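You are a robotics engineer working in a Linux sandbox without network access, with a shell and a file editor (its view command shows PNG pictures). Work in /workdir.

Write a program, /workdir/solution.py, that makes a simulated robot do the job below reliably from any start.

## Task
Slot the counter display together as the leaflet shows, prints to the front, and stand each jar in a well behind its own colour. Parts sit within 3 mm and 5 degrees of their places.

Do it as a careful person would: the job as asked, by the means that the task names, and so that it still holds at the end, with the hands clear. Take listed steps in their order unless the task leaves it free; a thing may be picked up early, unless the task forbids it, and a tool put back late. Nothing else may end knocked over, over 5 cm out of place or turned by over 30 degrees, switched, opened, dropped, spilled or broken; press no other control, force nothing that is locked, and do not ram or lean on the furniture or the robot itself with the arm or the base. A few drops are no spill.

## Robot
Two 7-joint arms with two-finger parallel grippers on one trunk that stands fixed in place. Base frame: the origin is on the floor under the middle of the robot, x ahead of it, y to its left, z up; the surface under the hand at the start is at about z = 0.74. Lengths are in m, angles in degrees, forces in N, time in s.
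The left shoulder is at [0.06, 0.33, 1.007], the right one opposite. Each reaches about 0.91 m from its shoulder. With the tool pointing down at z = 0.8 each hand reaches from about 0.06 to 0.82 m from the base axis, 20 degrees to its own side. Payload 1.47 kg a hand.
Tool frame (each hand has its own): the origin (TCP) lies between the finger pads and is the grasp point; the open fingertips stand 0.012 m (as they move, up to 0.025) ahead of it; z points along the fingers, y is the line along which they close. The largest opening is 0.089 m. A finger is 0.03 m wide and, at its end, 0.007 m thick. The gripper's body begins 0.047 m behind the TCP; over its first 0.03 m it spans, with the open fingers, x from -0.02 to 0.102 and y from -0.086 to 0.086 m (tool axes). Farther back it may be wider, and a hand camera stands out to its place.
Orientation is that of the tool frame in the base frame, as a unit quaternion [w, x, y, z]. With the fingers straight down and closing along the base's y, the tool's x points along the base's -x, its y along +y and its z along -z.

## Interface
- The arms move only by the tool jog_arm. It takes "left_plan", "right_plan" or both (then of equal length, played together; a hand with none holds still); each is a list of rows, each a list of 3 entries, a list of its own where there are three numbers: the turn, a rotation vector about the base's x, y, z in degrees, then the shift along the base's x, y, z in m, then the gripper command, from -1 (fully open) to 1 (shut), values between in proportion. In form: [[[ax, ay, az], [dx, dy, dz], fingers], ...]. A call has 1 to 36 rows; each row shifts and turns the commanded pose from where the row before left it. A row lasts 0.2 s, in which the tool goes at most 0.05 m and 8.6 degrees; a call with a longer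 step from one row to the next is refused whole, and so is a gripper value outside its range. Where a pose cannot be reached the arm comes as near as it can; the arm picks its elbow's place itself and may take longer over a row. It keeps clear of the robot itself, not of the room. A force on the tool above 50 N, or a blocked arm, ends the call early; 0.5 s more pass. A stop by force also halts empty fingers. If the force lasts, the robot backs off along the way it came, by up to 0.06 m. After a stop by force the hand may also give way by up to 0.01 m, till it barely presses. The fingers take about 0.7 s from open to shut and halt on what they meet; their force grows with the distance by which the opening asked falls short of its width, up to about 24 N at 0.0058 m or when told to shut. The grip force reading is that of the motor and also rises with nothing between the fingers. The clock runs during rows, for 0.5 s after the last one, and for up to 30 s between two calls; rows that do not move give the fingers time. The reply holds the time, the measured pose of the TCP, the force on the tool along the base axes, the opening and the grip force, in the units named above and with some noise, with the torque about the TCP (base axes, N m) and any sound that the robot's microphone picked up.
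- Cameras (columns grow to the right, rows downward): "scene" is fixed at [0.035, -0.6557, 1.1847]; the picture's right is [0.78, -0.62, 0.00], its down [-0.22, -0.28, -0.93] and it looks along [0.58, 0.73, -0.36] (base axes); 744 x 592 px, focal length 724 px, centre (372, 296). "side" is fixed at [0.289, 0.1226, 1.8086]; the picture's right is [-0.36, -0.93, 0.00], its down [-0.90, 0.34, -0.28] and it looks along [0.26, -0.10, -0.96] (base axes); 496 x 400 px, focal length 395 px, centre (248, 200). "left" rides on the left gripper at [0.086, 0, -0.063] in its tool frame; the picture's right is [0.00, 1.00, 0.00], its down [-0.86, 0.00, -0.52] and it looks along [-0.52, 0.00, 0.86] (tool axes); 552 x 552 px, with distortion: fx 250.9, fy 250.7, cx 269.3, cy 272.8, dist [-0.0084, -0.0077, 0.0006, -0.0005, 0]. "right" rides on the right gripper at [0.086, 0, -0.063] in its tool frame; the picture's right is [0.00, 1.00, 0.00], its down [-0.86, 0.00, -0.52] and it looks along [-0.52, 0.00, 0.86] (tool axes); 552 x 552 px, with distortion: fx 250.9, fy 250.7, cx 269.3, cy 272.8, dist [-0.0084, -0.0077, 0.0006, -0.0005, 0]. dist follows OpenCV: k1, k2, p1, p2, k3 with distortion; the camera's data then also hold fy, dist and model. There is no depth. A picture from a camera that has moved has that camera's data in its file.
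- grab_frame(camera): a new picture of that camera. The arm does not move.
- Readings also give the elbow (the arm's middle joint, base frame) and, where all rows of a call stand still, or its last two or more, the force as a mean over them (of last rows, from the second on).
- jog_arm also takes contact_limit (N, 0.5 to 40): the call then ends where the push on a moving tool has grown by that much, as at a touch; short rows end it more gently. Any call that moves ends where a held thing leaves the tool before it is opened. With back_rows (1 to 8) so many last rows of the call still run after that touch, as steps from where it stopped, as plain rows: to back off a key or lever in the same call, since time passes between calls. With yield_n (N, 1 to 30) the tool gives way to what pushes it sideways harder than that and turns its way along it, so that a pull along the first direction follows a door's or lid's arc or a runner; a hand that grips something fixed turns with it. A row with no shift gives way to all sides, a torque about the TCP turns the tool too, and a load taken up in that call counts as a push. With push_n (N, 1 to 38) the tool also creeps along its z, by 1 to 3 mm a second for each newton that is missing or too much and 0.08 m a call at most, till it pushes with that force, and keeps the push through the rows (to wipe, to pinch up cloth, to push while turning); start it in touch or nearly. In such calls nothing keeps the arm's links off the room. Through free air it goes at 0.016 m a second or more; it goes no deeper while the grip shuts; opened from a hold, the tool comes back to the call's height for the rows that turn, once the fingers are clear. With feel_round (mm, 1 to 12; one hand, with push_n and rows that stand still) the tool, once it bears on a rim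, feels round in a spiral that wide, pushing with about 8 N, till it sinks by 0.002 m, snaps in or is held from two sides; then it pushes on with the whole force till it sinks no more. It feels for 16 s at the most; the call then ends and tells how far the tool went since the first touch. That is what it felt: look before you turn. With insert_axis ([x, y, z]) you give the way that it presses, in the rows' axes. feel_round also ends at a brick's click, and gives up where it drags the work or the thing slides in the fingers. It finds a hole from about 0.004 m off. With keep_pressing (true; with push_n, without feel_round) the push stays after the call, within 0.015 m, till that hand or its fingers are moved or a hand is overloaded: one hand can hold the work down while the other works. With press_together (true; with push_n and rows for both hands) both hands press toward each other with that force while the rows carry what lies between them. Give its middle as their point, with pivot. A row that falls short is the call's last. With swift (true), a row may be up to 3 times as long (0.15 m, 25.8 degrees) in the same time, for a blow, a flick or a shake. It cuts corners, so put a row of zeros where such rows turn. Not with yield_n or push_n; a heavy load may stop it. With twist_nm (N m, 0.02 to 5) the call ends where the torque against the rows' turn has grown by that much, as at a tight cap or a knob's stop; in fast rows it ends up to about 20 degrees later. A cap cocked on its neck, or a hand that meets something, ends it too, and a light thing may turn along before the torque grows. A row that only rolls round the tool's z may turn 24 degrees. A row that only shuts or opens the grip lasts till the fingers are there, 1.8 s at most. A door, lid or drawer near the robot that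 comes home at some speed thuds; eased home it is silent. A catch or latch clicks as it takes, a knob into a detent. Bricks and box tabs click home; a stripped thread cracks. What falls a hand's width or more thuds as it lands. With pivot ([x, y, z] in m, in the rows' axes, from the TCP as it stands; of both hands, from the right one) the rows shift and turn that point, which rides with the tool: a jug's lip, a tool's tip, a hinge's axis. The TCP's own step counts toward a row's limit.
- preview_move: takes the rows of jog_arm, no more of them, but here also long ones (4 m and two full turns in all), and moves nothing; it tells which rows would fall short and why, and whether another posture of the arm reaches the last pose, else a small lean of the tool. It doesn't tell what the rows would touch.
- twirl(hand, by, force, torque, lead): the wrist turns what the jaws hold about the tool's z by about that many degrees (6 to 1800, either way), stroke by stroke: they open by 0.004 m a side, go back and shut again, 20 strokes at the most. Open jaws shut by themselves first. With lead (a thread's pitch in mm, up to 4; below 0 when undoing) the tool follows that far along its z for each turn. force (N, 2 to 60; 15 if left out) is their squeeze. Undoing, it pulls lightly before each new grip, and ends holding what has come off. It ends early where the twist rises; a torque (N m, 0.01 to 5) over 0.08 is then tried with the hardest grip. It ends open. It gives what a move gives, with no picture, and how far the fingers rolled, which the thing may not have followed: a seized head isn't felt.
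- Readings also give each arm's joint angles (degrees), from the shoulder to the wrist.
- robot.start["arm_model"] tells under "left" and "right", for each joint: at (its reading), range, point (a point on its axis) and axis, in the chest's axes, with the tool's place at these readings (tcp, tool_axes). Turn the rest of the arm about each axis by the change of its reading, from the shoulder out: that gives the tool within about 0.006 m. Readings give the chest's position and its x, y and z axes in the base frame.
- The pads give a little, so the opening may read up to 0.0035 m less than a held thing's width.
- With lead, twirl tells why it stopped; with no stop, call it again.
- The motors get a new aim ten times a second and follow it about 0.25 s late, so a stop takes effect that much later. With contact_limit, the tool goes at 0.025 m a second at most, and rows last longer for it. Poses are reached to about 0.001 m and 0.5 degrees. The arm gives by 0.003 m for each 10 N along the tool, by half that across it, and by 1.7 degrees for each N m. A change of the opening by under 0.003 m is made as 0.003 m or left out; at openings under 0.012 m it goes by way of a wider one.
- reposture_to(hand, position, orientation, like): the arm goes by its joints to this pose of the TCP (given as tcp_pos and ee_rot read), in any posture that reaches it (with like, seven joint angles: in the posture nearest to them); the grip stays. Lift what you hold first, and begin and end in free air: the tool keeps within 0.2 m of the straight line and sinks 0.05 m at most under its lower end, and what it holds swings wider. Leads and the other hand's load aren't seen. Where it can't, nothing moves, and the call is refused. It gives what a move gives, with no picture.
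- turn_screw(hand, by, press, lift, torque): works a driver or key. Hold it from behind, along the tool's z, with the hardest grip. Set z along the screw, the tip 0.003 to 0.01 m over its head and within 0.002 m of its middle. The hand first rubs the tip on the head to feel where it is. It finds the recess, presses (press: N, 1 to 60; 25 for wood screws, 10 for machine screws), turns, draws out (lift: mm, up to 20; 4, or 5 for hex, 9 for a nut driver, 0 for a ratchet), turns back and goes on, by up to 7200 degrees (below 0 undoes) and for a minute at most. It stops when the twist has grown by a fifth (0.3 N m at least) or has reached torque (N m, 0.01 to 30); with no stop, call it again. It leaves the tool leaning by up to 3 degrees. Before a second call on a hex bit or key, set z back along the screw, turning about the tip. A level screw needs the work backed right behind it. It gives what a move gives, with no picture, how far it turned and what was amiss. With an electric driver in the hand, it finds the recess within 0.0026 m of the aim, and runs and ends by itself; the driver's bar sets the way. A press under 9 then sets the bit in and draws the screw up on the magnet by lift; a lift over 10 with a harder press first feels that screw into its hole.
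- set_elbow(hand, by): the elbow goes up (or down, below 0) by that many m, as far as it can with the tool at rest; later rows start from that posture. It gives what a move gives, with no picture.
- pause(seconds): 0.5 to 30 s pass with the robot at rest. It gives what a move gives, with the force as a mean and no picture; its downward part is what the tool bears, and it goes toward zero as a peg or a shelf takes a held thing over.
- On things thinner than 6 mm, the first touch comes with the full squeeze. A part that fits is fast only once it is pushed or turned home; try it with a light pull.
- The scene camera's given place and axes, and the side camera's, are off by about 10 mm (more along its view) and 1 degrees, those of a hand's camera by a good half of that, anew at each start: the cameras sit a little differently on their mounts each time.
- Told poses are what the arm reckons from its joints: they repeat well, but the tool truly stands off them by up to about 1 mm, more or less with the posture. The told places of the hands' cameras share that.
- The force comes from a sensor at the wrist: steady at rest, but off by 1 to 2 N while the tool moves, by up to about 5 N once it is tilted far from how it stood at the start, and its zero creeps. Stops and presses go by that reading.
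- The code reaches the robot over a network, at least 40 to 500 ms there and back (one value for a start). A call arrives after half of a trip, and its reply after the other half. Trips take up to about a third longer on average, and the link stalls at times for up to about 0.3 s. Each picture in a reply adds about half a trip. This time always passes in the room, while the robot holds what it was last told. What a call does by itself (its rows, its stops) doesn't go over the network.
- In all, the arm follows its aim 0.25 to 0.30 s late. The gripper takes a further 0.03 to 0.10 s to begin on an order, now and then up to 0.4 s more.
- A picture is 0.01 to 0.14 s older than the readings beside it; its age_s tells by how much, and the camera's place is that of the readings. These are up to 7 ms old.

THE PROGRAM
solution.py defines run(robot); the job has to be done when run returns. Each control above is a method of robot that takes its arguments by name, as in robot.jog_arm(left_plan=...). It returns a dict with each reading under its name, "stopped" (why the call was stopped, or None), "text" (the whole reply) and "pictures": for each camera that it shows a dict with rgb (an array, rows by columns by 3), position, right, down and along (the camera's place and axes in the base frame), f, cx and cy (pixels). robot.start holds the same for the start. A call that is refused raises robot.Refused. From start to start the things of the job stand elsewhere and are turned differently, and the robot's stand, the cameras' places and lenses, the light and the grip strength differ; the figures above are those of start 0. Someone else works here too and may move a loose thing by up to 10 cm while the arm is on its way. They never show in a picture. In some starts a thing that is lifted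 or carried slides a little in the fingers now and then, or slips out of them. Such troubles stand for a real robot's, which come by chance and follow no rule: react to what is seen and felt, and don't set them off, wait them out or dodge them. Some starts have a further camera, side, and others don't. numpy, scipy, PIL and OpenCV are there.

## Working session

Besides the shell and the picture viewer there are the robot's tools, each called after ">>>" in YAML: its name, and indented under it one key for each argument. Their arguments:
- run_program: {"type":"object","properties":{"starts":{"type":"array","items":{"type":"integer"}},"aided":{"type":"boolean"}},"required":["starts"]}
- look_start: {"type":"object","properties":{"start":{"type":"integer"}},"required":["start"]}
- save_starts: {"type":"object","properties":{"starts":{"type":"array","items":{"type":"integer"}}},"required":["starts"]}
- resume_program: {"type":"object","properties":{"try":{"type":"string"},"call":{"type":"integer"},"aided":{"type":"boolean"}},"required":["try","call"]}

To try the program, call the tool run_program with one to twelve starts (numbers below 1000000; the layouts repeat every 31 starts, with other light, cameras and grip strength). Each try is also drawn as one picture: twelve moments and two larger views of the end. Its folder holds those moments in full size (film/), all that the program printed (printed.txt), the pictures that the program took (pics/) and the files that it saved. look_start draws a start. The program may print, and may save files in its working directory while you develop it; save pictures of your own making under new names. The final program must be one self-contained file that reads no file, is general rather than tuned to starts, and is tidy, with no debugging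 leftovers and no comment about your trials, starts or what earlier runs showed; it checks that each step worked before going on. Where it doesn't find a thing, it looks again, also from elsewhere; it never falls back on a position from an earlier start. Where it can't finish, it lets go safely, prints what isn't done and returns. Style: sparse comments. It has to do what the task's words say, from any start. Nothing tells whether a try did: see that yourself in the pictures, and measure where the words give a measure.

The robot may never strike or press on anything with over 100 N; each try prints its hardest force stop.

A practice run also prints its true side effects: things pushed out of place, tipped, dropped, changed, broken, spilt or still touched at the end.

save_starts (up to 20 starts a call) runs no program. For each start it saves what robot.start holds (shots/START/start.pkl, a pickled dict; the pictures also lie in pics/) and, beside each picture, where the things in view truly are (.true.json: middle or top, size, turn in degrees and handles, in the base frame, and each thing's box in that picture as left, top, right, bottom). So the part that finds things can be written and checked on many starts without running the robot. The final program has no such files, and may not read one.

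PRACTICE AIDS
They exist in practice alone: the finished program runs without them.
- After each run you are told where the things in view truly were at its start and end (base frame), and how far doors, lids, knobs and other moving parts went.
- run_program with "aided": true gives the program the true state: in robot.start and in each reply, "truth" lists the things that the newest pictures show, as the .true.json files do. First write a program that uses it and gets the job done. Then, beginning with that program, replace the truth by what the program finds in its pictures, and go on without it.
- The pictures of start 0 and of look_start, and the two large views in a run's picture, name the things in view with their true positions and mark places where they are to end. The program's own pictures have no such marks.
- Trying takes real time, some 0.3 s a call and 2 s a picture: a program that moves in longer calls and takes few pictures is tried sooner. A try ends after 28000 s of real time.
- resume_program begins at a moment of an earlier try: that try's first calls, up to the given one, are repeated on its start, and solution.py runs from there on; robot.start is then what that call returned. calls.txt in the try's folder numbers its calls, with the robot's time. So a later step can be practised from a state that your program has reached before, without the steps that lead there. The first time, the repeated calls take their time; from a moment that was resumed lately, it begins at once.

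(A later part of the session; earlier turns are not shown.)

```bash
cd /workdir && cat src/d_grasps.py
```

```text
# closing, width: the thing's axis that the fingers shut along, and its size there; spans: other sizes to pinch;
# mouth, hover: heights over the seat; pivot: height in the thing about which it may lean as it goes in
Handling = namedtuple("Handling", "closing width spans depths mouth hover pivot")
HANDLING = {"side": Handling(Y, 5, (13, 44, 57), (14, 22, 30), 14, 24, None),
            "deck": Handling(X, 54, (15,), (8, 10.5), 13, 22, 8),
            "back": Handling(X, 5, (), (14, 22, 30), 40, 100, 48),
            "riser": Handling(X, 5, (), (10, 14, 18), 40, 100, None),
            "front": Handling(X, 5, (44,), (7, 8.5), 15.5, 54, None),
            "header": Handling(X, 5, (75,), (14, 22, 30), 16, 36, 10),
            "jar": Handling(Y, 36, (), (12, 16, 22), 11, 28, None)}
# tool: its pose on the thing; out: the way off the thing; depth: how far it is along that way
Grip = namedtuple("Grip", "cost tool width out depth")
Site = namedtuple("Site", "cost stance opening rise joints")
# One hand's share of a move. Where the other hand takes over, put is the thing's pose at the meeting.
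Leg = namedtuple("Leg", "cost hand thing grip take put")
APPROACH = 22


def openings(width):
    return [min(88, round(width) + more) for more in ((8, 17, 31) if width < 10 else (6, 12, 22))]


@functools.lru_cache(None)
def grips(kind):
    """Grips from above, by which a thing can be fitted, the surest first."""
    shape, how = SHAPES[kind], HANDLING[kind]
    along = X + Y - how.closing
    places = shape.points @ along
    reach = finger_reach(how.width)
    pad = np.stack(np.meshgrid(np.arange(-14, 15, 2), 0, reach - np.arange(1, 34, 2)), -1).reshape(-1, 3)
    stations = {"jar": [0], "side": [15, 25, 35, 45]}.get(kind, np.arange(-84, 85, 21))
    found = []
    for s, depth, tilt, flip in itertools.product(stations, how.depths, range(-75, 76, 15), (1, -1)):
        if tilt < 0 and kind in ("jar", "side"):
            continue
        z = np.sin(np.radians(tilt)) * along - np.cos(np.radians(tilt)) * Z
        top = shape.points[np.abs(places - s) < 6, 2].max()
        tip = (s + 8 * (kind == "jar") * z @ along) * along + (top - depth) * Z
        tool = facing(tip - reach * z, z, flip * how.closing)
        P = apply(tool, pad)
        area = 4 * np.any([(np.abs(apply(inv(T), P)) <= half).all(1) for T, half in shape.boxes], 0).sum()
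        if area > 150:
            blind = kind == "jar" and tool[0, 0] > 0
            cost = 500 / area + abs(s - shape.middle @ along) / 60 + (tilt / 50) ** 2 + 1.5 * blind
            found.append(Grip(cost, tool, how.width, -z if kind == "jar" else Z, depth + 16 * abs(z @ along)))
    return sorted(found, key=lambda grip: grip.cost)


@functools.lru_cache(None)
def holds(kind):
    """Grips from every side and along every axis, for a thing that has fallen, the surest first."""
    shape, how, found = SHAPES[kind], HANDLING[kind], []
    points = skin(shape.boxes, 2.5)
    turns = [(Y, a) for a in range(0, 181, 15)] if kind == "jar" else itertools.product(np.eye(3), range(0, 360, 15))
    for closing, angle in turns:
        z = pose(turn=angle * closing)[:3, :3] @ np.roll(closing, 1)
        frame = facing(shape.middle, z, closing)
        P = apply(inv(frame), points)
        for s in range(-112, 113, 8 if kind in ("jar", "side") else 16):
            lane = P[np.abs(P[:, 0] - s) < 16]
            for depth in (3.6, 7, 11, 18, 26, 33) if len(lane) else ():
                tip = lane[:, 2].min() + depth
                part = lane[lane[:, 2] < tip]
                low, high = part[:, 1].min(), part[:, 1].max()
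                width = next((w for w in (how.width, *how.spans) if -2.8 < high - low - w < 1), None)
                small, large = sorted((part[np.abs(part[:, 1] - y) < 0.6][:, ::2] for y in (low, high)), key=len)
                contact, spread = small.mean(0), np.linalg.norm(small.std(0)) + np.linalg.norm(large.std(0))
                bite, opposed = tip - contact[1], np.linalg.norm(large - contact, axis=1).min() < 3
                if width and opposed and spread > 6 and bite > (6 if kind == "jar" else 3.5 if width == 5 else 1.5):
                    cost = (8 + np.linalg.norm(contact) / 5) / spread + 3 / bite + abs(contact[0] - s) / 20
                    tool = frame @ pose((s, (low + high) / 2, tip - finger_reach(width)))
                    found += [Grip(cost, tool @ pose(turn=flip * Z), width, -z, depth) for flip in (0, 180)]
    return sorted(found, key=lambda grip: grip.cost)


def squared(kind, grasp):
    """The nearest way for a thing to lie flat between the pads."""
    tool, closing = inv(grasp), HANDLING[kind].closing
    flat = 1 - closing
    return inv(facing(tool[:3, 3] * flat, tool[:3, 2] * flat, tool[:3, 1] * closing))


def stances(kind, taking):
    """Ways a thing may stand for the hand, as (cost, its pose in its own frame, least rise)."""
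    how = HANDLING[kind]
    if kind == "jar":
        yaws = range(-105, 106, 15) if taking else range(-24, 25, 8)
        return [(abs(a) / 90, pose(turn=(0, 0, a)), 0) for a in yaws]
    found = [(0, np.eye(4), 0)]
    if kind == "deck":
        found.append((0, pose(turn=(0, 0, 180)), 0))
    for lean in (2, 3.5) if how.pivot else ():
        pivot = pose((0, 0, 4 if taking else how.pivot))
        rise = 0 if taking else max(0, how.mouth - 4 - 1 / np.tan(np.radians(lean)))
        found.append((1.5 * lean, pivot @ pose(turn=(0, -lean, 0)) @ inv(pivot), rise))
    return found


def backed_off(T, grip, distance):
    """The tool at a distance from its grip on a thing that stands at T."""
    return T @ shifted(grip.tool, distance * grip.out)


def reach_cost(arm, *poses):
    spare = min(arm.spare(T) for T in poses)
    return np.inf if spare < 2 or poses[0][2, 2] > -0.1 else max(0, 35 - spare) ** 2 / 400


def take_site(arm, room, thing, grip, budget):
    """The cheapest way to get this grip on the thing; None if over the budget."""
    best, itself, options = None, Room([thing]), []
    for cost, stance, _ in stances(thing.kind, True):
        T = thing.T @ stance
        way = [backed_off(T, grip, d) for d in (0, 14, 32, grip.depth + APPROACH)]
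        options.append((cost + reach_cost(arm, way[0], way[-1], shifted(way[0], 20 * Z)), stance, way))
    for cost, stance, way in sorted(options, key=lambda option: option[0]):
        if cost >= budget:
            break
        shut, q = room.clearance(apply(way[0], gripper_points(round(grip.width)))), None
        for opening in openings(grip.width)[::-1] if shut >= 1 else ():
            own = itself.clearance(apply(way[0], gripper_points(opening)))
            total = cost + 6 / max(own, 0.1)
            if own < 1.5 or total + 5 / shut >= budget:
                continue
            clear = min(shut, *(room.clearance(apply(T, gripper_points(opening))) for T in way[:3]))
            total += 5 / max(clear, 0.01)
            if clear >= 1 and total < budget:
                q = arm.solve(way[0]) if q is None else q
                if arm.margin(q) < 8 or room.clearance(arm.link_points(q)) < 10:
                    break
                total += max(0, 25 - arm.margin(q)) / 10
                if total < budget:
                    best, budget = Site(total, stance, opening, 0, q), total
    return best


def put_site(arm, room, thing, seat, grip, budget):
    """The cheapest way to leave the thing in its seat; None if over the budget."""
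    how, best, options = HANDLING[thing.kind], None, []
    opening = openings(how.width)[0]
    for cost, stance, rise in stances(thing.kind, False):
        tool = seat @ stance @ grip.tool
        options.append((cost + reach_cost(arm, *(shifted(tool, h * Z) for h in (rise, how.hover))), stance, rise))
    for cost, stance, rise in sorted(options, key=lambda option: option[0]):
        tool, q = seat @ stance @ grip.tool, None
        points = apply(tool, gripper_points(opening))
        if cost >= budget or Room([Thing(thing.kind, seat @ stance)]).clearance(points) < 1.5:
            break
        while rise <= how.mouth - 4 and cost + rise / 6 < budget:
            clear = room.clearance(points + rise * Z)
            if clear >= 1.5 and cost + rise / 6 + 7 / clear < budget:
                q = arm.solve(shifted(tool, rise * Z)) if q is None else q
                if arm.margin(q) < 8 or room.clearance(arm.link_points(q)) < 10:
                    break
                clear = min(clear, *(room.clearance(points + (rise + h) * Z) for h in (14, 32)))
                total = cost + rise / 6 + 7 / max(clear, 0.1) + max(0, 25 - arm.margin(q)) / 10
                if clear >= 1.5 and total < budget:
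                    best, budget = Site(total, stance, opening, rise, q), total
            rise += max(1.5, 2 - clear)
    return best


def connected(arm, q, goal):
    """Whether the arm gets from a posture to a pose without running into a joint's limit."""
    start = arm.frames(q)[0]
    return arm.follow(trace([start, goal], 90, 20), q) is not None


def doubted(grip, hand, failed):
    alike = [gap(leg.grip.tool, grip.tool)[1] < 20 for leg in failed if leg.hand is hand]
    return grip._replace(cost=grip.cost + len(alike) + 3 * sum(alike))


def direct_plan(hands, choices, seat, failed):
    """Which hand takes which thing to the seat, and how. choices pairs each thing with the room round it."""
    best, budget, patience = [], 40, np.inf
    for grip, hand in itertools.product(grips(choices[0][0].kind), hands):
        grip, (thing, room) = doubted(grip, hand, failed), choices[0]
        put = put_site(hand.arm, room, thing, seat, grip, budget - grip.cost - 0.6)
        for thing, room in choices if put else ():
            take = take_site(hand.arm, room, thing, grip, budget - grip.cost - put.cost)
            if take:
                over = shifted(seat @ put.stance @ grip.tool, HANDLING[thing.kind].hover * Z)
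                cost = grip.cost + put.cost + take.cost + 8 * (not connected(hand.arm, take.joints, over))
                if cost < budget:
                    best, budget, patience = [Leg(cost, hand, thing, grip, take, put)], cost, 40 * cost
        patience -= 1
        if patience < 0:
            break
    return best


def second_grip(thing, first, second):
    """How a grip can be had while the other hand still has its own, or None."""
    itself = Room([Thing(thing.kind, np.eye(4))])
    holder = Room(boxes=[(first.tool @ T, half) for w in (first.width, openings(first.width)[1])
                         for T, half in gripper_boxes(w)])
    for cost, stance, _ in sorted(stances(thing.kind, True), key=lambda option: option[0]):
        angle = np.degrees(np.arccos(np.clip(first.tool[:3, 2] @ (stance @ second.tool)[:3, 2], -1, 1)))
        for opening in openings(second.width)[:0:-1] if angle > 55 and cost < 2 else ():
            way = [apply(backed_off(stance, second, d), gripper_points(opening)) for d in (0, 15, 35)]
            if itself.clearance(way[0]) > 3 and all(holder.clearance(points) > 9 for points in way):
                return Site(cost, stance, opening, 0, None)
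    return None


def meeting(room, giver, taker, joints, goal, base):
    """A pose of the thing at which both hands can hold it, and the taker's posture there; or None."""
    tools = [giver.grip.tool, taker.take.stance @ taker.grip.tool]
    middle = (tools[0] + tools[1])[:3, 3] / 2
    wrists = [apply(tool, (0, 0, -250)) - middle for tool in tools]
    frame = facing(middle, giver.hand.side * (wrists[0] - wrists[1]), wrists[0] + wrists[1] + 0.1 * X + 0.2 * Z)
    points = np.vstack([giver.thing.shape.points, *(apply(tool, gripper_points(44)[::3]) for tool in tools)])
    arms = giver.hand.arm, taker.hand.arm
    turns = sorted(itertools.product((0, 20, -20), (-20, 0, -45, 20, -75, 90, 180, -125), (0, 25, -25)),
                   key=lambda turn: np.abs(np.add(turn, (0, 20, 0))).sum())
    places = [(base[0] + dx, y, z) for z in (840, 890, 940, 1000) for dx in (-70, -130) for y in (0, -90, 90, -170, 170)]
    for turn in turns[:40]:
        poses = (pose(place, turn) @ facing((0, 0, 0), Y, Z) @ inv(frame) for place in places)
        poses = (T for T in poses if all(arm.spare(T @ tool) > 30 for arm, tool in zip(arms, tools)))
        for T in itertools.islice((T for T in poses if room.clearance(apply(T, points), 30) > 28), 2):
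            mine, theirs = (arm.solve(T @ tool) for arm, tool in zip(arms, tools))
            if min(arms[0].margin(mine), arms[1].margin(theirs)) < 14:
                continue
            links = arms[0].link_points(mine), arms[1].link_points(theirs)
            clear = room.clearance(np.vstack(links)), Room(boxes=arms[0].link_boxes(mine)).clearance(links[1])
            if min(clear) > 20 and connected(arms[0], joints, T @ tools[0]):
                if goal is None or connected(arms[1], theirs, goal):
                    return T, theirs
    return None


def relay_plan(hands, thing, room, seat, failed, base):
    """A way to the seat that passes the thing from hand to hand, once or twice."""
    takes, puts = [], []
    for hand in hands:
        mine, budget = [], 30
        for grip in (doubted(grip, hand, failed) for grip in holds(thing.kind)):
            site = grip.cost < budget and take_site(hand.arm, room, thing, grip, budget - grip.cost)
            if site:
                mine.append(Leg(grip.cost + site.cost, hand, thing, grip, site, None))
                budget = min(budget, mine[-1].cost + 2.5)
        takes += sorted(mine, key=lambda leg: leg.cost)[:12]
        for grip in grips(thing.kind):
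            site = put_site(hand.arm, room, thing, seat, grip, 20)
            puts += [Leg(grip.cost + site.cost, hand, thing, grip, None, site)] if site else []
    puts = sorted(puts, key=lambda leg: leg.cost)[:60]
    spares = holds(thing.kind)[:400:3]
    chains = [(a, b) for a in takes for b in puts if a.hand is not b.hand]
    chains += [(a, Leg(3 + grip.cost, a.hand.other, thing, grip, None, None), b)
               for a in takes for b in puts[::2] if a.hand is b.hand for grip in spares]
    known, tries = {}, 30
    for chain in sorted(chains, key=lambda chain: sum(leg.cost for leg in chain)):
        legs = [chain[0]]
        for giver, taker in zip(chain, chain[1:]):
            key = giver.grip.tool.tobytes(), taker.grip.tool.tobytes(), giver.hand
            if key not in known:
                known[key] = second_grip(thing, giver.grip, taker.grip)
            if known[key] is None:
                break
            legs.append(taker._replace(take=known[key]))
        else:
            joints, tries = legs[0].take.joints, tries - 1
            for k, (giver, taker) in enumerate(zip(chain, chain[1:])):
                goal = taker.put and shifted(seat @ taker.put.stance @ taker.grip.tool, HANDLING[thing.kind].hover * Z)
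                found = meeting(room, legs[k], legs[k + 1], joints, goal, base)
                if found is None:
                    known[giver.grip.tool.tobytes(), taker.grip.tool.tobytes(), giver.hand] = None
                    break
                legs[k], joints = legs[k]._replace(put=found[0]), found[1]
            else:
                return legs
            if not tries:
                break
    return []


def gaze(target, azimuth, elevation, distance, spin):
    """The tool pose whose camera sees the target clear of the fingers."""
    out = pose(turn=(0, 0, azimuth))[:3, :3] @ pose(turn=(0, -elevation, 0))[:3, 0]
    sight = facing(target + distance * out, -out, np.cross(out, Z)) @ pose(turn=(0, 0, spin))
    return sight @ inv(pose(NOMINAL_MOUNT[:3, 3], (0, -17, 0)))
```

```bash
cd /workdir && cat src/e_cell.py
```

```text
MAT = (-192, 100), (-423, 423), (-BASE_THICK - 9, -BASE_THICK)
# How far a thing may be off its estimate, in its own axes: at first sight, under the hand, and in the display
LOOSE = {"base": (9, 9, 9, 0.3, 0.3, 3), "side": (3, 2, 0.7, 2, 0.3, 1), "deck": (4, 4, 0.7, 0.3, 0.3, 2),
         "jar": (4, 4, 0.7, 0.2, 0.2, 0), **dict.fromkeys(CROSS_BOARDS, (2, 3, 0.7, 0.3, 2, 1))}
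CLOSE = {**LOOSE, "side": (1, 2, 0.2, 2, 0.1, 1), **dict.fromkeys(CROSS_BOARDS, (2, 1, 0.2, 0.1, 2, 1))}
FITTED = {"base": None, "side": (0.4, 0.3, 0.2, 0.7, 0.1, 0.2), "deck": (0.5, 0.7, 0.3, 0.2, 0.3, 0.2),
          "jar": (0.7, 0.7, 0.5, 0.3, 0.3, 0), **dict.fromkeys(CROSS_BOARDS, (0.4, 0.6, 0.3, 0.2, 0.7, 0.2))}
ARM_ERROR = (0.5, 0.5, 0.5, 0.12, 0.12, 0.12)
PARTS = [(kind, None) for kind in (*CROSS_BOARDS, "side", "side", "deck", "deck")]
PARTS += 2 * [("jar", colour) for colour in HUES]


def overlaps(thing, things, depth=1):
    points = np.vstack([thing.shape.points, [T[:3, 3] for T, _ in thing.shape.boxes]])
    return Room(things).clearance(apply(thing.T, points)) < -depth


def showing(views, thing):
    centre = apply(thing.T, thing.shape.points.mean(0))
    return [v for v in views if v.inside(v.project(centre), -20) and np.linalg.norm(v.camera[:3, 3] - centre) < 560]


def recognise(kind, colour, views, things, rests, centre, extent, count=1):
    """Things of a kind that show round a centre and are not among the known ones, the clearest first."""
    found = []
    for T in sweep(views, Thing(kind, np.eye(4), colour), rests, centre, extent, 3 + 2 * count):
        thing = Thing(kind, T, colour)
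        seen = showing(views, thing)
        length = 0 if kind == "side" else 1
        ranges = {0: (5, 1), 1: (5, 1)} if kind == "jar" else {length: (24, 1.5), 1 - length: (4, 1), 5: (2, 1)}
        if search(seen, thing, things, nearby(T, ranges), 1.8, 100) > 0.2 and not overlaps(thing, things):
            share, points = fit(seen, {thing: LOOSE[kind]}, things)[thing]
            if share > 0.4 and points > 30:
                found.append((share, thing))
    kept = []
    for _, thing in sorted(found, key=lambda pair: -pair[0]):
        if not overlaps(thing, things + kept):
            kept.append(thing)
    return kept[:count]


def fallen(kind, colour, views, things, cloud):
    """The thing of this kind that best explains a cloud of points, in whatever pose, or None."""
    shape, best, most = SHAPES[kind], None, 50
    poses = list(jar_poses(views, Thing(kind, np.eye(4), colour), things, cloud, 3) if colour
                 else outline_poses(shape, cloud, 8))
    if kind == "deck":
        poses += [T @ pose(DECK_THICK * Z, 180 * Y) for T in poses[:3]]
    for T in poses:
        thing = Thing(kind, T, colour)
        if kind in CROSS_BOARDS and not print_shows(thing, views, things):
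            thing.T = T @ pose(turn=180 * Z)
        ranges = {**dict.fromkeys(range(3), (4, 2)), **dict.fromkeys((3, 4) if colour else (), (8, 8))}
        search(views, thing, things, nearby(thing.T, ranges, shape.middle), 1.8, 80)
        share, points = fit(views, {thing: (5, 5, 5, 5, 5, 0 if colour else 5)}, things, (4, 3, 2, 1.5))[thing]
        if (share - 0.45) * points > most and not overlaps(thing, things, 3):
            best, most = thing, (share - 0.45) * points
    return best


def holder(thing):
    """The blocks between which a board stands at the start."""
    apart, half = {"side": (50, 3), "header": (61, 7)}.get(thing.kind, (70, 3))
    frame = thing.T @ pose(turn=(0, 0, 90 * (thing.kind == "side")))
    return [box((x * half, x * (half + 8.5)), (y - 9, y + 9), (0, 12), frame) for x in (1, -1) for y in (apart, -apart)]


def label_colours(front, views, things):
    """The colours printed on the front board, in the order of the wells."""
    strength = np.zeros((len(WELLS), len(HUES)))
    blockers = [b for thing in things for b in thing.boxes()]
    for view, (i, y) in itertools.product(views, enumerate(WELLS)):
        P = apply(front.T, [(-3, y + dy, z) for dy in range(-18, 19, 4) for z in range(14, 32, 3)])
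        px = view.project(P)
        px = px[view.inside(px) & ~hidden(P, view.camera[:3, 3], blockers + view.hands)]
        strength[i] += [sample(view.layer(colour), px).sum() for colour in HUES]
    order = max(itertools.permutations(range(len(HUES))), key=lambda p: strength[range(len(WELLS)), p].sum())
    if (strength.argmax(1) != order).sum() > 1:
        raise Trouble("the colours on the front board can't be read")
    return [list(HUES)[k] for k in order]


class Cell:
    """Both hands, and what is known of the things round them."""

    def __init__(self, robot):
        readings = dict(robot.start)
        self.hands = left, right = [Hand(robot, name, readings) for name in ("left", "right")]
        left.other, right.other = right, left
        self.base, self.things, self.leaflet = None, [], []
        self.fixtures = [box((330, 1200), (-700, 700), (TABLE, TABLE + 185))]

    def room(self, without=None, boxes=()):
        return Room([t for t in self.things if t is not without], [*self.fixtures, *self.leaflet, *boxes], TABLE)

    def way(self, hand, start, joints, goal):
        """A clear way that the joints can follow, or None."""
        room = self.room(hand.held, hand.other.bulk())
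        if Room(boxes=hand.other.bulk()).clearance(apply(goal, hand.points())) < 5:
            return None
        way = route(hand.arm, room, hand.points(), start, goal)
        postures = way is not None and hand.arm.follow(trace([start, *way], 50, 15), joints)
        if postures and all(room.clearance(hand.arm.link_points(q)) > 0 for q in postures[1:]):
            return way
        return None

    def glide(self, hand, goal):
        way = self.way(hand, hand.aim, hand.joints, goal)
        if way is None or way and not hand.can(way):
            return False
        if not hand.move(way):
            raise Trouble(f"the {hand.name} hand was stopped on its way")
        return True

    def park(self, hand):
        if not hand.held:
            hand.open(13, wait=False)
        goals = [hand.ready(share * hand.joints[6])[0] for share in (1, 0.6, 0)]
        if gap(hand.T, goals[0])[0] < 20 or any(self.glide(hand, goal) for goal in goals):
            return
        high = shifted(hand.aim, np.clip(goals[0][:3, 3] - hand.aim[:3, 3], (-150, -100, 0), (0, 100, 300)))
        hand.move(route(hand.arm, self.room(hand.held, hand.other.bulk()), hand.points(), hand.aim, high) or [])
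        if hand.T[2, 3] < high[2, 3] - 40 or not hand.reposture(*hand.ready(0)):
            raise Trouble(f"the {hand.name} hand finds no way out")

    def travel(self, hand, goal):
        """Goes there directly, or by way of a fresh posture. Returns whether there was a way."""
        if self.glide(hand, goal):
            return True
        q = hand.arm.solve(goal)
        if hand.arm.margin(q) < 4 or self.way(hand, *hand.ready(q[6]), goal) is None:
            return False
        self.park(hand)
        return hand.reposture(*hand.ready(q[6])) and self.glide(hand, goal)

    def withdraw(self, hand, height):
        """Takes the open fingers off a thing, the way that leaves most room."""
        room = self.room()

        def merit(way):
            steps = trace([hand.aim, *way], 5)[1:]
            return min(min(room.clearance(apply(T, hand.points())), hand.arm.spare(T) + 2) for T in steps)

        back = -hand.aim[:3, 2]
        ways = [[shifted(hand.aim, height * unit(Z + k * back) / max(0.6, unit(Z + k * back)[2]))] for k in (0, 1, 9)]
        hand.move(max(ways, key=lambda way: round(merit(way))), 5, touch=8)

    def fits(self, hand, T, room):
        q = hand.arm.solve(T) if hand.arm.spare(T) > 10 else None
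        return (hand.arm.margin(q) > 12 and room.clearance(apply(T, gripper_points(13))) > 16
                and room.clearance(hand.arm.link_points(q)) > 10)

    def glance(self, hand, target, swing, elevation, spin, distance=360):
        """Views of the target from the front, swung toward the hand's side: one, or none if it can't be had."""
        room = self.room(boxes=hand.other.bulk())
        for higher, further, turn in itertools.product((0, 10, 20), (0, 40), spin + np.array([0, 45, -45, 90, -90])):
            T = gaze(target, 180 - hand.side * swing, min(85, elevation + higher), distance + further, hand.side * turn)
            if self.fits(hand, T, room) and self.travel(hand, T):
                return [hand.look()]
        return []

    def scan(self, hand, target, *angles):
        """A view of the target and some more from close beside it, to tell depth by."""
        views, start = self.glance(hand, target, *angles, 330), hand.aim
        for d in ((0, 55, 0), (-45, 0, -25), (0, -55, 0), (45, 0, 25)) if views else ():
            if len(views) < 4 and self.glide(hand, start @ pose(d)):
                views.append(hand.look())
        return views

    def calibrate(self, hand):
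        """Finds the base and, from several views of it, how the camera sits on the hand."""
        rests = [pose((0, 0, TABLE + BASE_THICK + dz), (0, 0, a)) for dz in (0, 10, 20) for a in range(-9, 10, 3)]
        for x, y in ((600, 60), (650, -100), (650, 220), (500, 60)):
            if self.base:
                break
            views = self.glance(hand, np.array([x, y, TABLE]), 0, 62, 0, 380)
            if views:
                self.things = recognise("base", None, views, [], rests, (x, y), (220, 260))
                self.base = next(iter(self.things), None)
        if not self.base:
            raise Trouble("the base is not to be seen")
        views = []
        for angles in ((-5, 50, 0), (-15, 60, 180), (25, 72, 90), (65, 55, 0), (70, 60, 180), (25, 68, 270)):
            for view in self.glance(hand, self.base.T[:3, 3], *angles, 340):
                seen = Thing("base", self.base.T)
                for extent, step, width in ((30, 3, 3), (4, 1, 1.5)):
                    search([view], seen, [], nearby(seen.T, dict.fromkeys(range(3), (extent, step))), width, 100)
                if fit([view], {seen: (5, 5, 5, 1, 1, 1)}, [])[seen][0] > 0.4:
                    view.error = inv(view.tool) @ self.base.T @ inv(seen.T) @ view.tool
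                    views.append(view)
            fit(views, {self.base: LOOSE["base"]}, [], (3, 1.5), ARM_ERROR, [hand.mount], {hand.mount: NOMINAL_MOUNT})
        if len(views) < 3:
            raise Trouble(f"the {hand.name} camera can't be set by the base")
        return views

    def place_leaflet(self, face):
        self.leaflet = [box((0, 400), (-650, 190), (-60, 260), face)]

    def rests(self, kind, turn):
        """Ways that a thing may stand on the mat, turned by so much at most."""
        yaws = [0] if kind == "jar" else range(-turn, turn + 1, 3)
        return [pose((self.base.T[2, 3] - BASE_THICK) * Z, (turn_of(self.base.T)[2] + a) * Z) for a in yaws]

    def survey(self):
        """Finds the base and every part. Returns the colours on the front board."""
        for hand in self.hands:
            hand.open(13, wait=False)
            hand.move([shifted(hand.T, max(1, 1080 - hand.T[2, 3]) * Z)])
            hand.reposture(*hand.ready(0))
        views = []
        for hand in self.hands:
            views += self.calibrate(hand)
            self.place_leaflet(self.base.T @ pose((130, 0, -BASE_THICK), (0, 15, 0)))
            for angles in ((0, 75, 90), (35, 55, 0), (-25, 50, 0)):
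                views += self.glance(hand, apply(self.base.T, (-40, 290 * hand.side, 0)), *angles)
            self.park(hand)
        for offer in ((-120, 420), (0, 150), (-200, 100), (0, 450), None):
            missing = self.take_stock(views)
            if not missing:
                break
            if offer is None:
                raise Trouble(f"not found: {missing}")
            for hand in self.hands:
                views += self.glance(hand, apply(self.base.T, (offer[0], offer[1] * hand.side, 0)), 20, 70, 90)
                self.park(hand)
        mounts = [hand.mount for hand in self.hands]
        fit(views, {t: LOOSE[t.kind] for t in self.things}, self.things, (2.5, 1.5), ARM_ERROR, mounts,
            dict.fromkeys(mounts, NOMINAL_MOUNT))
        self.fixtures = [box(*MAT, self.base.T), box((-102, 103), (-138, 138), (-BASE_THICK, -9), self.base.T)]
        for thing in self.things:
            thing.home = thing.T
            self.fixtures += holder(thing) if thing.kind in ("side", *CROSS_BOARDS) else []
        return label_colours(next(t for t in self.things if t.kind == "front"), views, self.things)

    def take_stock(self, views):
        """Adds the parts that show in the views. Returns those still missing."""
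        missing = []
        for kind, colour in dict.fromkeys(PARTS):
            count = PARTS.count((kind, colour)) - sum((t.kind, t.colour) == (kind, colour) for t in self.things)
            if count:
                rests, centre = self.rests(kind, 24 if kind == "deck" else 6), apply(self.base.T, (-60, 0, 0))
                found = recognise(kind, colour, views, self.things, rests, centre, (210, 480), count)
                self.things += found
                missing += [colour or kind] * (count - len(found))
        return missing
```

```bash
cd /workdir && cat src/f_job.py; cat harness.py
```

```text
Step = namedtuple("Step", "name kind colour seat")
NUDGES = [(0, 0), (0, 0), (0.5, 0.5), (-0.5, -0.5), (0, 0), (1, -1), (-1, 1), (-0.5, 0.5), (0.5, -0.5),
          (0, 1.5), (0, -1.5), (0, 0)]


def misfit(thing, seat):
    """How far the thing stands off its seat along x and y, and over it, at the worst points."""
    yaw = np.degrees(np.arctan2(*(inv(seat) @ thing.T)[1::-1, 0]))
    seat = seat @ pose(turn=(0, 0, {"jar": yaw, "deck": 180 * round(yaw / 180)}.get(thing.kind, 0)))
    points = thing.shape.points[thing.shape.points[:, 2] < 60]
    d = apply(thing.T, points) - apply(seat, points)
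    return (*np.abs(d[:, :2]).max(0), d[:, 2].max())


class Job(Cell):
    def __init__(self, robot):
        super().__init__(robot)
        self.done = {}

    def steps(self, colours):
        """The leaflet's steps. Each seat is worked out from the parts that it rests on."""
        def in_groove(y):
            def seat():
                first = self.done.get("left side board") if y < 0 else None
                drift = apply(inv(self.base.T) @ first.T, (0, 0, 40))[1] - SPAN if first else 0
                return self.base.T @ pose((0, y + np.clip(drift, -0.6, 0.6), -GROOVE_DEPTH))
            return seat

        def across(u, engaged, bottom):
            def seat():
                a, b = (apply(self.done[side + " side board"].T, (u, 0, engaged)) for side in ("left", "right"))
                return facing((a + b) / 2, self.base.T[:3, 2], a - b) @ pose((0, 0, bottom - engaged))
            return seat

        def on(name, p):
            def seat():
                T = self.done[name].T
                return facing(T[:3, 3], T[:3, 2], T[:3, 1] * np.sign(T[:3, 1] @ self.base.T[:3, 1])) @ pose(p)
            return seat

        steps = [Step("left side board", "side", None, in_groove(SPAN)),
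                 Step("right side board", "side", None, in_groove(-SPAN)),
                 Step("lower deck", "deck", None, across(-38.5, 54, 44)),
                 Step("upper deck", "deck", None, across(35, 99, 89)),
                 Step("back board", "back", None, across(68, 70, GROOVE_DEPTH)),
                 Step("riser", "riser", None, across(2, 70, GROOVE_DEPTH)),
                 Step("front board", "front", None, across(-70.5, 36, GROOVE_DEPTH)),
                 Step("header", "header", None, on("back board", (0, 0, 137.5)))]
        return steps + [Step(f"{colour} jar in the {deck}", "jar", colour, on(deck, (0, y, DECK_THICK - WELL_DEPTH)))
                        for deck in ("upper deck", "lower deck") for y, colour in zip(WELLS, colours)]

    def confirm(self, view, thing):
        """Whether the thing still stands there, or None if it is out of sight. Its place is brought up to date."""
        before, across = thing.T, int(HANDLING[thing.kind].closing[1])
        if len(Edges(view, thing, self.things).P) < 15:
            return None
        ranges = {"jar": {0: (6, 1), 1: (6, 1)}, "deck": {0: (5, 1), 1: (5, 1), 5: (2, 1)}}
        ranges = ranges.get(thing.kind, {across: (1, 1), 4 - across: (4, 0.5)})
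        search([view], thing, self.things, nearby(before, ranges), 2)
        if fit([view], {thing: CLOSE[thing.kind]}, self.things, priors={thing: before})[thing][0] > 0.4:
            return True
        thing.T = before
        return False

    def strays(self, hand, thing):
        """Looks at a thing and its loose neighbours, and returns those that are gone."""
        view = hand.look()
        gone = [] if self.confirm(view, thing) else [thing]
        for other in self.things:
            near = Room([other]).clearance(apply(hand.T, (0, 0, 50))[None], far=130) < 130
            if near and other is not thing and other.kind in ("jar", "deck") and not other.placed:
                share, points = fit([view], {other: None}, self.things, (3,), slack=2.5)[other]
                if points > 40 and share < 0.25:
                    gone.append(other)
        return gone

    def seek(self, thing):
        """Looks for a thing that is not where it was, from more and more places."""
        hand = self.hands[int(thing.T[1, 3] < 0)]
        self.park(hand.other)
        others, views = [t for t in self.things if t is not thing], []
        rests, centre = self.rests(thing.kind, 45 if thing.kind == "deck" else 6), thing.T[:3, 3]
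        for angles in ((0, 72, 90), (35, 55, 0), (-30, 55, 0), (70, 60, 0), (0, 50, 90)):
            views += self.glance(hand, centre, *angles, 330)
            found = len(views) > 1 and recognise(thing.kind, thing.colour, views, others, rests, centre, (160, 160))
            if found:
                thing.T = found[0].T
                return
        raise Trouble("it is not to be seen")

    def fetch(self, plan):
        """Picks the thing up. Returns False if things have moved and it takes a new plan."""
        hand, thing, above = plan.hand, plan.thing, plan.grip.depth + APPROACH
        tool, planned = plan.take.stance @ plan.grip.tool, thing.T
        self.park(hand.other)
        if not self.travel(hand, shifted(thing.T @ tool, above * Z)):
            raise Trouble("there is no way to it")
        hand.open(plan.take.opening)
        gone = self.strays(hand, thing)
        if not gone:
            reached = hand.move([shifted(thing.T @ tool, above * Z), thing.T @ tool], 4, touch=6)
            if reached and self.confirm(hand.look(), thing) is not False and gap(hand.T, thing.T @ tool)[0] < 4:
                hand.open(0)
                if abs(hand.opening - HANDLING[thing.kind].width) < 3.6:
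                    hand.held, hand.grasp, hand.source = thing, inv(plan.grip.tool), hand.T @ inv(plan.grip.tool)
                    if not hand.move([shifted(hand.aim, 20 * Z)], 4):
                        raise Trouble("it does not lift")
                    return True
                hand.open(plan.take.opening)
            self.withdraw(hand, above)
            gone = [thing]
        for stray in gone:
            self.seek(stray)
        return False

    def post(self, hand, thing, seat):
        """Brings the free hand to where its camera sees the thing go in, face on."""
        worker = hand.other
        low = shifted(seat, HANDLING[thing.kind].mouth * Z)
        points = apply(low, thing.shape.points[::len(thing.shape.points) // 60])
        target, face = points.mean(0), self.base.T[:3, int(thing.kind == "side")]
        lowered = [(shifted(T, (seat - thing.T)[:3, 3]), half) for T, half in worker.bulk()]
        room = self.room(boxes=worker.bulk() + lowered)
        blockers = [b for t in self.things if t is not thing for b in t.boxes()]
        blockers += [(low @ inv(worker.grasp) @ T, half) for T, half in gripper_boxes(worker.opening)]
        options = []
        for place in itertools.product(range(60, 301, 15), (28, 42, 56), (230, 290)):
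            eye = apply(gaze(target, *place, 0), NOMINAL_MOUNT[:3, 3])
            cost = 3 - 3 * abs(unit(target - eye) @ face) + 4 * hidden(points, eye, blockers).mean() + place[2] / 120
            options += [(cost + 0.3 * (spin % 180 > 0), gaze(target, *place, spin)) for spin in range(0, 360, 45)]
        options.sort(key=lambda option: option[0])
        fitting = (T for _, T in options if self.fits(hand, T, room))
        if not any(self.travel(hand, T) for T in itertools.islice(fitting, 20)):
            raise Trouble("there is no place to watch from")

    def measure(self, hand, thing, slack, poses, prior):
        """Finds the thing and what it goes into in the pictures of both hands."""
        views = [hand.look(), hand.other.look()]
        targets = {t: FITTED[t.kind] for t in self.things if t is self.base or t.placed and t.kind != "jar"}
        before, best = {t: t.T for t in (*targets, thing)}, None
        for searching in (False, True):
            if searching:
                search(views, thing, self.things, poses, 2)
            found = fit(views, {**targets, thing: slack}, self.things, (3.5, 2, 1.5), ARM_ERROR, priors={thing: prior})
            if best is None or found[thing][0] > best[0][0] + 0.03:
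                best = found[thing], {t: t.T for t in before if t is thing or found[t][0] > 0.55}
            for t, T in before.items():
                t.T = T
            if best[0][0] > 0.8:
                break
        (share, points), after = best
        if share < 0.4 or points < 30:
            return False
        for t, T in after.items():
            t.T = T
        return True

    def gauge(self, hand):
        """Measures how the thing sits in the fingers."""
        thing, how = hand.held, HANDLING[hand.held.kind]
        slack = np.r_[np.where(how.closing, 0.7, 4), np.where(how.closing, 3, 0.2)]
        slack[5] *= thing.kind != "jar"
        grasp = squared(thing.kind, hand.grasp)
        poses = nearby(hand.T, {0: (12, 2), 2: (12, 2), 4: (8, 1)}, (0, 0, 15)) @ grasp
        if not hand.holding() or not self.measure(hand, thing, slack, poses, hand.T @ grasp):
            raise Trouble("it is not seen in the hand")
        hand.grasp = inv(hand.T) @ thing.T

    def insert(self, plan, step):
        """Lines the held thing up over its seat, lets it in as far as the fingers can go, and lets go."""
        hand, thing, how, site = plan.hand, plan.thing, HANDLING[step.kind], plan.put

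        def tool(rise, nudge=(0, 0)):
            return shifted(step.seat() @ site.stance, (*nudge, rise)) @ inv(hand.grasp)

        high = next((h for h in (how.hover + 24, how.hover + 12) if hand.arm.spare(tool(h)) > 8), how.hover)
        if not self.travel(hand, tool(high)):
            raise Trouble("there is no way to its place")
        self.post(hand.other, thing, step.seat() @ site.stance)
        self.gauge(hand)
        site = best_site(hand.arm, self.room(thing), thing, step.seat(), Grip(0, inv(hand.grasp), 0), False, 40) or site
        hand.move([tool(high), tool(how.hover), tool(how.mouth + 6)], 4, touch=5)
        for attempt, nudge in enumerate(NUDGES):
            self.gauge(hand)
            end = site.rise or -0.5
            hand.move([tool(how.mouth + 5, nudge), tool(how.mouth + 2, nudge), tool(end, nudge)], 1.4, touch=5)
            self.gauge(hand)
            x, y, over = misfit(thing, step.seat() @ site.stance)
            true = x < 3 and y < (0.6 + 0.2 * attempt if thing.kind == "side" else 3)
            if true and over < min(site.rise + 3, how.mouth - 2.5):
                hand.open(site.opening)
                self.withdraw(hand, plan.grip.depth + APPROACH - 6)
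                return
            hand.move([shifted(hand.aim, (how.mouth + 6 - min(over, how.mouth)) * Z)], 3)
        raise Trouble("it does not go in")

    def settle(self, plan, step):
        """Checks that the thing sits home, and presses it with the shut fingertips if it stands high."""
        hand, thing, how = plan.hand, plan.thing, HANDLING[step.kind]
        slack = (1.5, 1.5, 6, 1.5, 1.5, 0.7 * (thing.kind != "jar"))
        for force in (6, 12, None):
            poses = np.array([shifted(thing.T, -h * Z) for h in np.arange(misfit(thing, step.seat())[2] + 2)])
            if not self.measure(hand, thing, slack, poses, thing.T):
                break
            x, y, over = misfit(thing, step.seat())
            if max(x, y) > 3 or over > how.mouth:
                break
            if over < 2:
                return
            if force:
                home = shifted(thing.T @ inv(hand.grasp), (plan.grip.depth - over - 1) * Z)
                hand.open(0)
                hand.move([shifted(home, (over + 6) * Z), home], 1.4, touch=force)
                hand.move([shifted(home, (APPROACH - 4) * Z)], 4)
        raise Trouble("it does not sit right")

    def put_back(self, hand):
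        """Sets the held thing down where it was taken, or else right under the hand."""
        thing, goal = hand.held, hand.source @ inv(hand.grasp)
        self.park(hand.other)
        if self.travel(hand, shifted(goal, 20 * Z)):
            hand.move([shifted(goal, -Z)], 1.5, touch=5)
        else:
            hand.move([shifted(hand.aim, (self.floor - thing.T[2, 3]) * Z)], 4, touch=5)
        hand.open(HANDLING[thing.kind].openings[0])
        self.withdraw(hand, 45)

    def recover(self, hand):
        """Frees the hand after a step went wrong."""
        thing = hand.held
        if hand.holding():
            self.put_back(hand)
        elif thing:
            hand.held = None
            self.withdraw(hand, 30)
            self.seek(thing)

    def do(self, step):
        things = [t for t in self.things if (t.kind, t.colour) == (step.kind, step.colour) and not t.placed]
        failed, trouble = [], Trouble("it could not be gripped")
        for _ in range(8):
            plan = best_plan(self.hands, [(t, self.room(t)) for t in things], step.seat(), failed)
            if plan is None:
                raise Trouble("no grip fits")
            try:
                if self.fetch(plan):
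                    things = [plan.thing]
                    self.insert(plan, step)
                    self.settle(plan, step)
                    plan.thing.placed, self.done[step.name] = True, plan.thing
                    return
            except Trouble as error:
                failed, trouble = failed + [plan], error
                self.recover(plan.hand)
        raise trouble


def run(robot):
    job, steps = Job(robot), None
    try:
        steps = job.steps(job.survey())
    except Trouble as trouble:
        print(f"Nothing is done: {trouble}.")
    for step in steps or ():
        try:
            job.do(step)
        except Trouble as trouble:
            print(f"Gave up on the {step.name}: {trouble}.")
            if step.kind != "jar":
                break
    for hand in job.hands:
        with contextlib.suppress(Trouble):
            job.park(hand)
    for step in steps or ():
        if step.name not in job.done:
            print(f"Not done: the {step.name}.")


# ---- dev harness (not part of the final program) ----
import pickle as _pickle, time as _time, os as _os, traceback as _tb, json as _json
np.set_printoptions(precision=1, suppress=True, linewidth=200)
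_CFG = _json.load(open("/workdir/cfg.json")) if _os.path.exists("/workdir/cfg.json") else {}
_S = dict(calls=0, t0=_time.time(), pics=0, job=None, rt=0)
_START = (_os.getcwd().rsplit("start", 1) + [""])[1]
_log = open("log.txt", "w", buffering=1)


_rec = open("rec.pkl", "wb")


def _swivel(r, h):
    hand = _S["job"].hands[h == "right"]
    P = hand.arm.frames(np.radians(r[h + "_joint angles"]))[1]
    u = unit(P[5] - P[1])
    side = unit(np.cross(Z, u))
    return hand.side * np.degrees(np.arctan2((P[3] - P[1]) @ side, (P[3] - P[1]) @ np.cross(u, side)))


def L(*a):
    print("[%d %.0fs]" % (_S["calls"], _S["rt"]), *a, file=_log)


def _inject(f, k):
    job, key = _S["job"], "left_plan" if "left_plan" in k else "right_plan"
    rows, hand = k[key], _S["job"].hands[key == "right_plan"] if _S["job"] else None
    if not (_S.get("drop") and hand.held and "contact_limit" not in k and sum(np.linalg.norm(r[1]) for r in rows) > 0.09):
        return f(**k)
    _S["drop"] = False
    r = int(_S["rng"].integers(1, max(2, int(len(rows) * 0.75))))
    wide = float(np.clip(1 - 2 * (hand.opening + 9) / 88.8, -1, 1))
    f(**{key: rows[:r] + [[a, b, wide] for a, b, _ in rows[r:r + 3]]})
    _S["calls"] += 1
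    reply = dict(f(**{key: [[[0, 0, 0], [0, 0, 0], 1.0]] * 3}))
    reply["stopped"] = "INJECTED: the held thing left the tool"
    return reply


class _Spy:
    def __init__(self, robot):
        self._r = robot

    def __getattr__(self, name):
        f = getattr(self._r, name)
        if name in ("start", "Refused"):
            return f

        def call(**k):
            _S["calls"] += 1
            try:
                r = _inject(f, k) if name == "jog_arm" else f(**k)
            except Exception as e:
                L("  REFUSED", name, str(e)[:200])
                raise
            _S["rt"] = r.get("time_s", _S["rt"])
            _S["last"] = r
            _pickle.dump((name, k, {a: b for a, b in r.items() if a != "pictures"}), _rec)
            _rec.flush()
            if name == "preview_move":
                if "fall short" in r["text"]:
                    L("  preview:", r["text"][:300].replace("\n", " "))
            elif name != "grab_frame":
                h = k.get("hand") or ("left" if "left_plan" in k else "right")
                sound = [l for l in r["text"].split("\n") if "sound" in l.lower() or "heard" in l.lower()]
                L("  %s %s n%d%s" % (name[:3], h[0], len(k.get(h + "_plan", [])), " c%g" % k["contact_limit"] if "contact_limit" in k else ""),
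                  np.array(r[h + "_tcp_pos"]) * 1e3, "F", np.array(r[h + "_wrist_force"]), "w%.1f" % (r[h + "_opening"] * 1e3),
                  "sw %d J7 %d" % (_swivel(r, h), r[h + "_joint angles"][6]), r["stopped"] or "", *sound)
            return r
        return call


def _wrap(cls, name, show=lambda a, r: ""):
    f = getattr(cls, name)

    def g(*a, **k):
        t = _time.process_time()
        r = f(*a, **k)
        L(name, show(a, r), "cpu %.1f" % (_time.process_time() - t))
        return r
    setattr(cls, name, g)


def _p(T):
    return np.r_[T[:3, 3], turn_of(T)]


_look = Hand.look


def _look2(self):
    v = _look(self)
    _S["pics"] += 1
    v.id = _S["calls"]
    cv2.imwrite("v%d.png" % v.id, np.clip(v.rgb, 0, 255).astype(np.uint8)[..., ::-1])
    v.truth = _S["last"].get("truth")
    return v


Hand.look = _look2
_fit = fit


def fit(views, targets, things, *a, **k):
    before = {t: t.T for t in targets}
    r = _fit(views, targets, things, *a, **k)
    if len(views) <= 2 and _S.get("surveyed") or len(targets) > 10:
        L("   fit", [v.id for v in views], "; ".join("%s %.2f/%d %s" % (t.colour or t.kind, *r[t], offset(before[t], t.T) if targets[t] is not None and (not t.placed or np.abs(offset(before[t], t.T)).max() > 0.45) else "") for t in targets),
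          "err", *[_p(v.error) for v in views[:2] if np.abs(_p(v.error)).max() > 0])
    if len(views) <= 2 and _S.get("surveyed") or len(targets) > 10:
        _pickle.dump(dict(views=[dict(id=v.id, tool=v.tool, mount=v.mount.T, error=v.error, hands=v.hands, f=v.f, centre=v.centre, dist=v.dist, truth=v.truth) for v in views],
                          things=[(t.kind, t.colour, t.T, t.placed, t in targets) for t in {*things, *targets}]), open("fit%d.pkl" % _S["calls"], "wb"))
    return r


_misfit = misfit


def misfit(thing, seat):
    r = _misfit(thing, seat)
    L("   misfit %.1f %.1f %.1f" % r, offset(seat, thing.T), "at", _p(thing.T))
    return r


_best_plan = best_plan


def best_plan(*a, **k):
    t = _time.process_time()
    p = _best_plan(*a, **k)
    if p:
        L("plan %s c%.1f tip" % (p.hand.name, p.cost), apply(p.grip.tool, (0, 0, 24.7)), "z", p.grip.tool[:3, 2], "take w%d" % p.take.opening, turn_of(p.take.stance),
          "put h%.1f" % p.put.rise, turn_of(p.put.stance), "thing", _p(p.thing.T), "cpu %.1f" % (_time.process_time() - t))
    return p


_wrap(Cell, "calibrate", lambda a, r: "%s n%d mount %s base %s" % (a[1].name, len(r), offset(NOMINAL_MOUNT, a[1].mount.T), _p(a[0].base.T)))
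_wrap(Cell, "take_stock", lambda a, r: str(r))
_wrap(Cell, "travel", lambda a, r: "%s %s" % (a[1].name, r))
_wrap(Job, "post", lambda a, r: "eye %s" % (apply(a[1].T, NOMINAL_MOUNT[:3, 3]) - a[3][:3, 3]))
_wrap(Job, "seek", lambda a, r: "%s" % _p(a[1].T))
_wrap(Job, "gauge", lambda a, r: "grasp %s" % _p(inv(a[1].grasp)))
_recover = Job.recover


def _recover2(self, hand):
    import sys
    L("RECOVER", repr(sys.exc_info()[1]))
    print("RECOVER at", _S["calls"], sys.exc_info()[1], end="; ")
    _S["lost"] = hand.held is not None and not hand.holding()
    return _recover(self, hand)


Job.recover = _recover2
_do, _survey, _run = Job.do, Job.survey, run


def _dump(job):
    _pickle.dump(dict(things=[(t.kind, t.colour, t.T, t.placed) for t in job.things], done={k: job.things.index(t) for k, t in job.done.items()},
                      fixtures=job.fixtures, floor=job.floor, colours=_S["colours"], calls=_S["calls"],
                      hands=[(h.mount.T, h.aim, h.grip) for h in job.hands]), open("state%d.pkl" % _S["calls"], "wb"))


def _survey2(self):
    _S["job"] = self
    if _CFG.get("resume"):
        s = _pickle.load(open(_CFG["resume"], "rb"))
        for kind, colour, T, placed in s["things"]:
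            self.things.append(Thing(kind, T, colour))
            self.things[-1].placed = placed
        self.base, self.fixtures, self.floor = self.things[0], s["fixtures"], s["floor"]
        self.done = {k: self.things[i] for k, i in s["done"].items()}
        for h, (m, aim, grip) in zip(self.hands, s["hands"]):
            h.mount.T, h.aim, h.grip = m, aim, grip
        _S["calls"], _S["colours"] = s["calls"], s["colours"]
    else:
        _S["colours"] = _survey(self)
        L("survey", _S["colours"], *[offset(NOMINAL_MOUNT, h.mount.T) for h in self.hands])
        for t in self.things:
            L("  ", t.kind, t.colour or "", _p(t.T))
    _S["surveyed"] = True
    return _S["colours"]


def _do2(self, step):
    if step.name in self.done:
        return
    _dump(self)
    if len(self.done) >= _CFG.get("stop", 99):
        raise SystemExit
    _S["step"] = _S.get("step", len(self.done) - 1) + 1
    if "rng" not in _S:
        seed = int(abs(self.hands[0].robot.start["left_tcp_pos"][0] * 1e4 + self.hands[0].robot.start["right_tcp_pos"][1] * 1e7))
        _S["rng"] = np.random.default_rng(seed + _CFG.get("seed", 0))
    _S["drop"] = _S["step"] in _CFG.get("drop", {}).get(_START, _CFG.get("drop", {}).get("all", []))
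    if _S["step"] >= _CFG.get("until", {}).get(_START, 99):
        raise SystemExit
    L("STEP", len(self.done), step.name, "real %.0f" % (_time.time() - _S["t0"]))
    if step.kind == "header" and "back board" not in self.done:
        return
    try:
        return _do(self, step)
    except _Skip:
        pass


Job.survey, Job.do = _survey2, _do2


_print = print


def print(*a, **k):
    if a and str(a[0]).startswith("Not done"):
        return
    _print(*a, **k)


if _CFG.get("capture"):
    _seek0 = Job.seek

    def _capture(self, thing):
        if not _S.get("lost"):
            return _seek0(self, thing)
        _S["lost"] = False
        hand = self.hands[int(thing.T[1, 3] < 0)]
        self.park(hand.other)
        centre = np.r_[thing.T[:2, 3], self.floor + 20]
        views = self.scan(hand, centre, 0, 72, 90)
        n = len(views)
        for angles in ((40, 55, 0), (-30, 55, 0)):
            views += self.glance(hand, centre, *angles, 330)
        L("CAPTURE", thing.kind, thing.colour, _p(thing.T), [v.id for v in views])
        _pickle.dump(dict(views=[dict(id=v.id, tool=v.tool, mount=v.mount.T, error=v.error, hands=v.hands, f=v.f, centre=v.centre, dist=v.dist, truth=v.truth) for v in views],
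                          things=[(t.kind, t.colour, t.T, t.placed, t is thing) for t in self.things], fixtures=self.fixtures, floor=self.floor, n=n), open("fit%d.pkl" % _S["calls"], "wb"))
        self.things.remove(thing)
        raise SystemExit if thing.kind in ("side", "deck") else _Skip
    Job.seek = _capture


class _Skip(Exception):
    pass


def run(robot):
    try:
        _run(_Spy(robot))
    except SystemExit:
        pass
    except Exception:
        L(_tb.format_exc())
        print(_tb.format_exc()[-200:])
    print("done", len(_S["job"].done), "real %.0f" % (_time.time() - _S["t0"]))
    L("cwd", _os.getcwd())
    L("END real %.0f cpu %.0f pics %d" % (_time.time() - _S["t0"], _time.process_time(), _S["pics"]))
    if _S["job"] and _S["job"].things:
        _pickle.dump([(t.kind, t.colour, t.T, t.placed) for t in _S["job"].things], open("end.pkl", "wb"))
```

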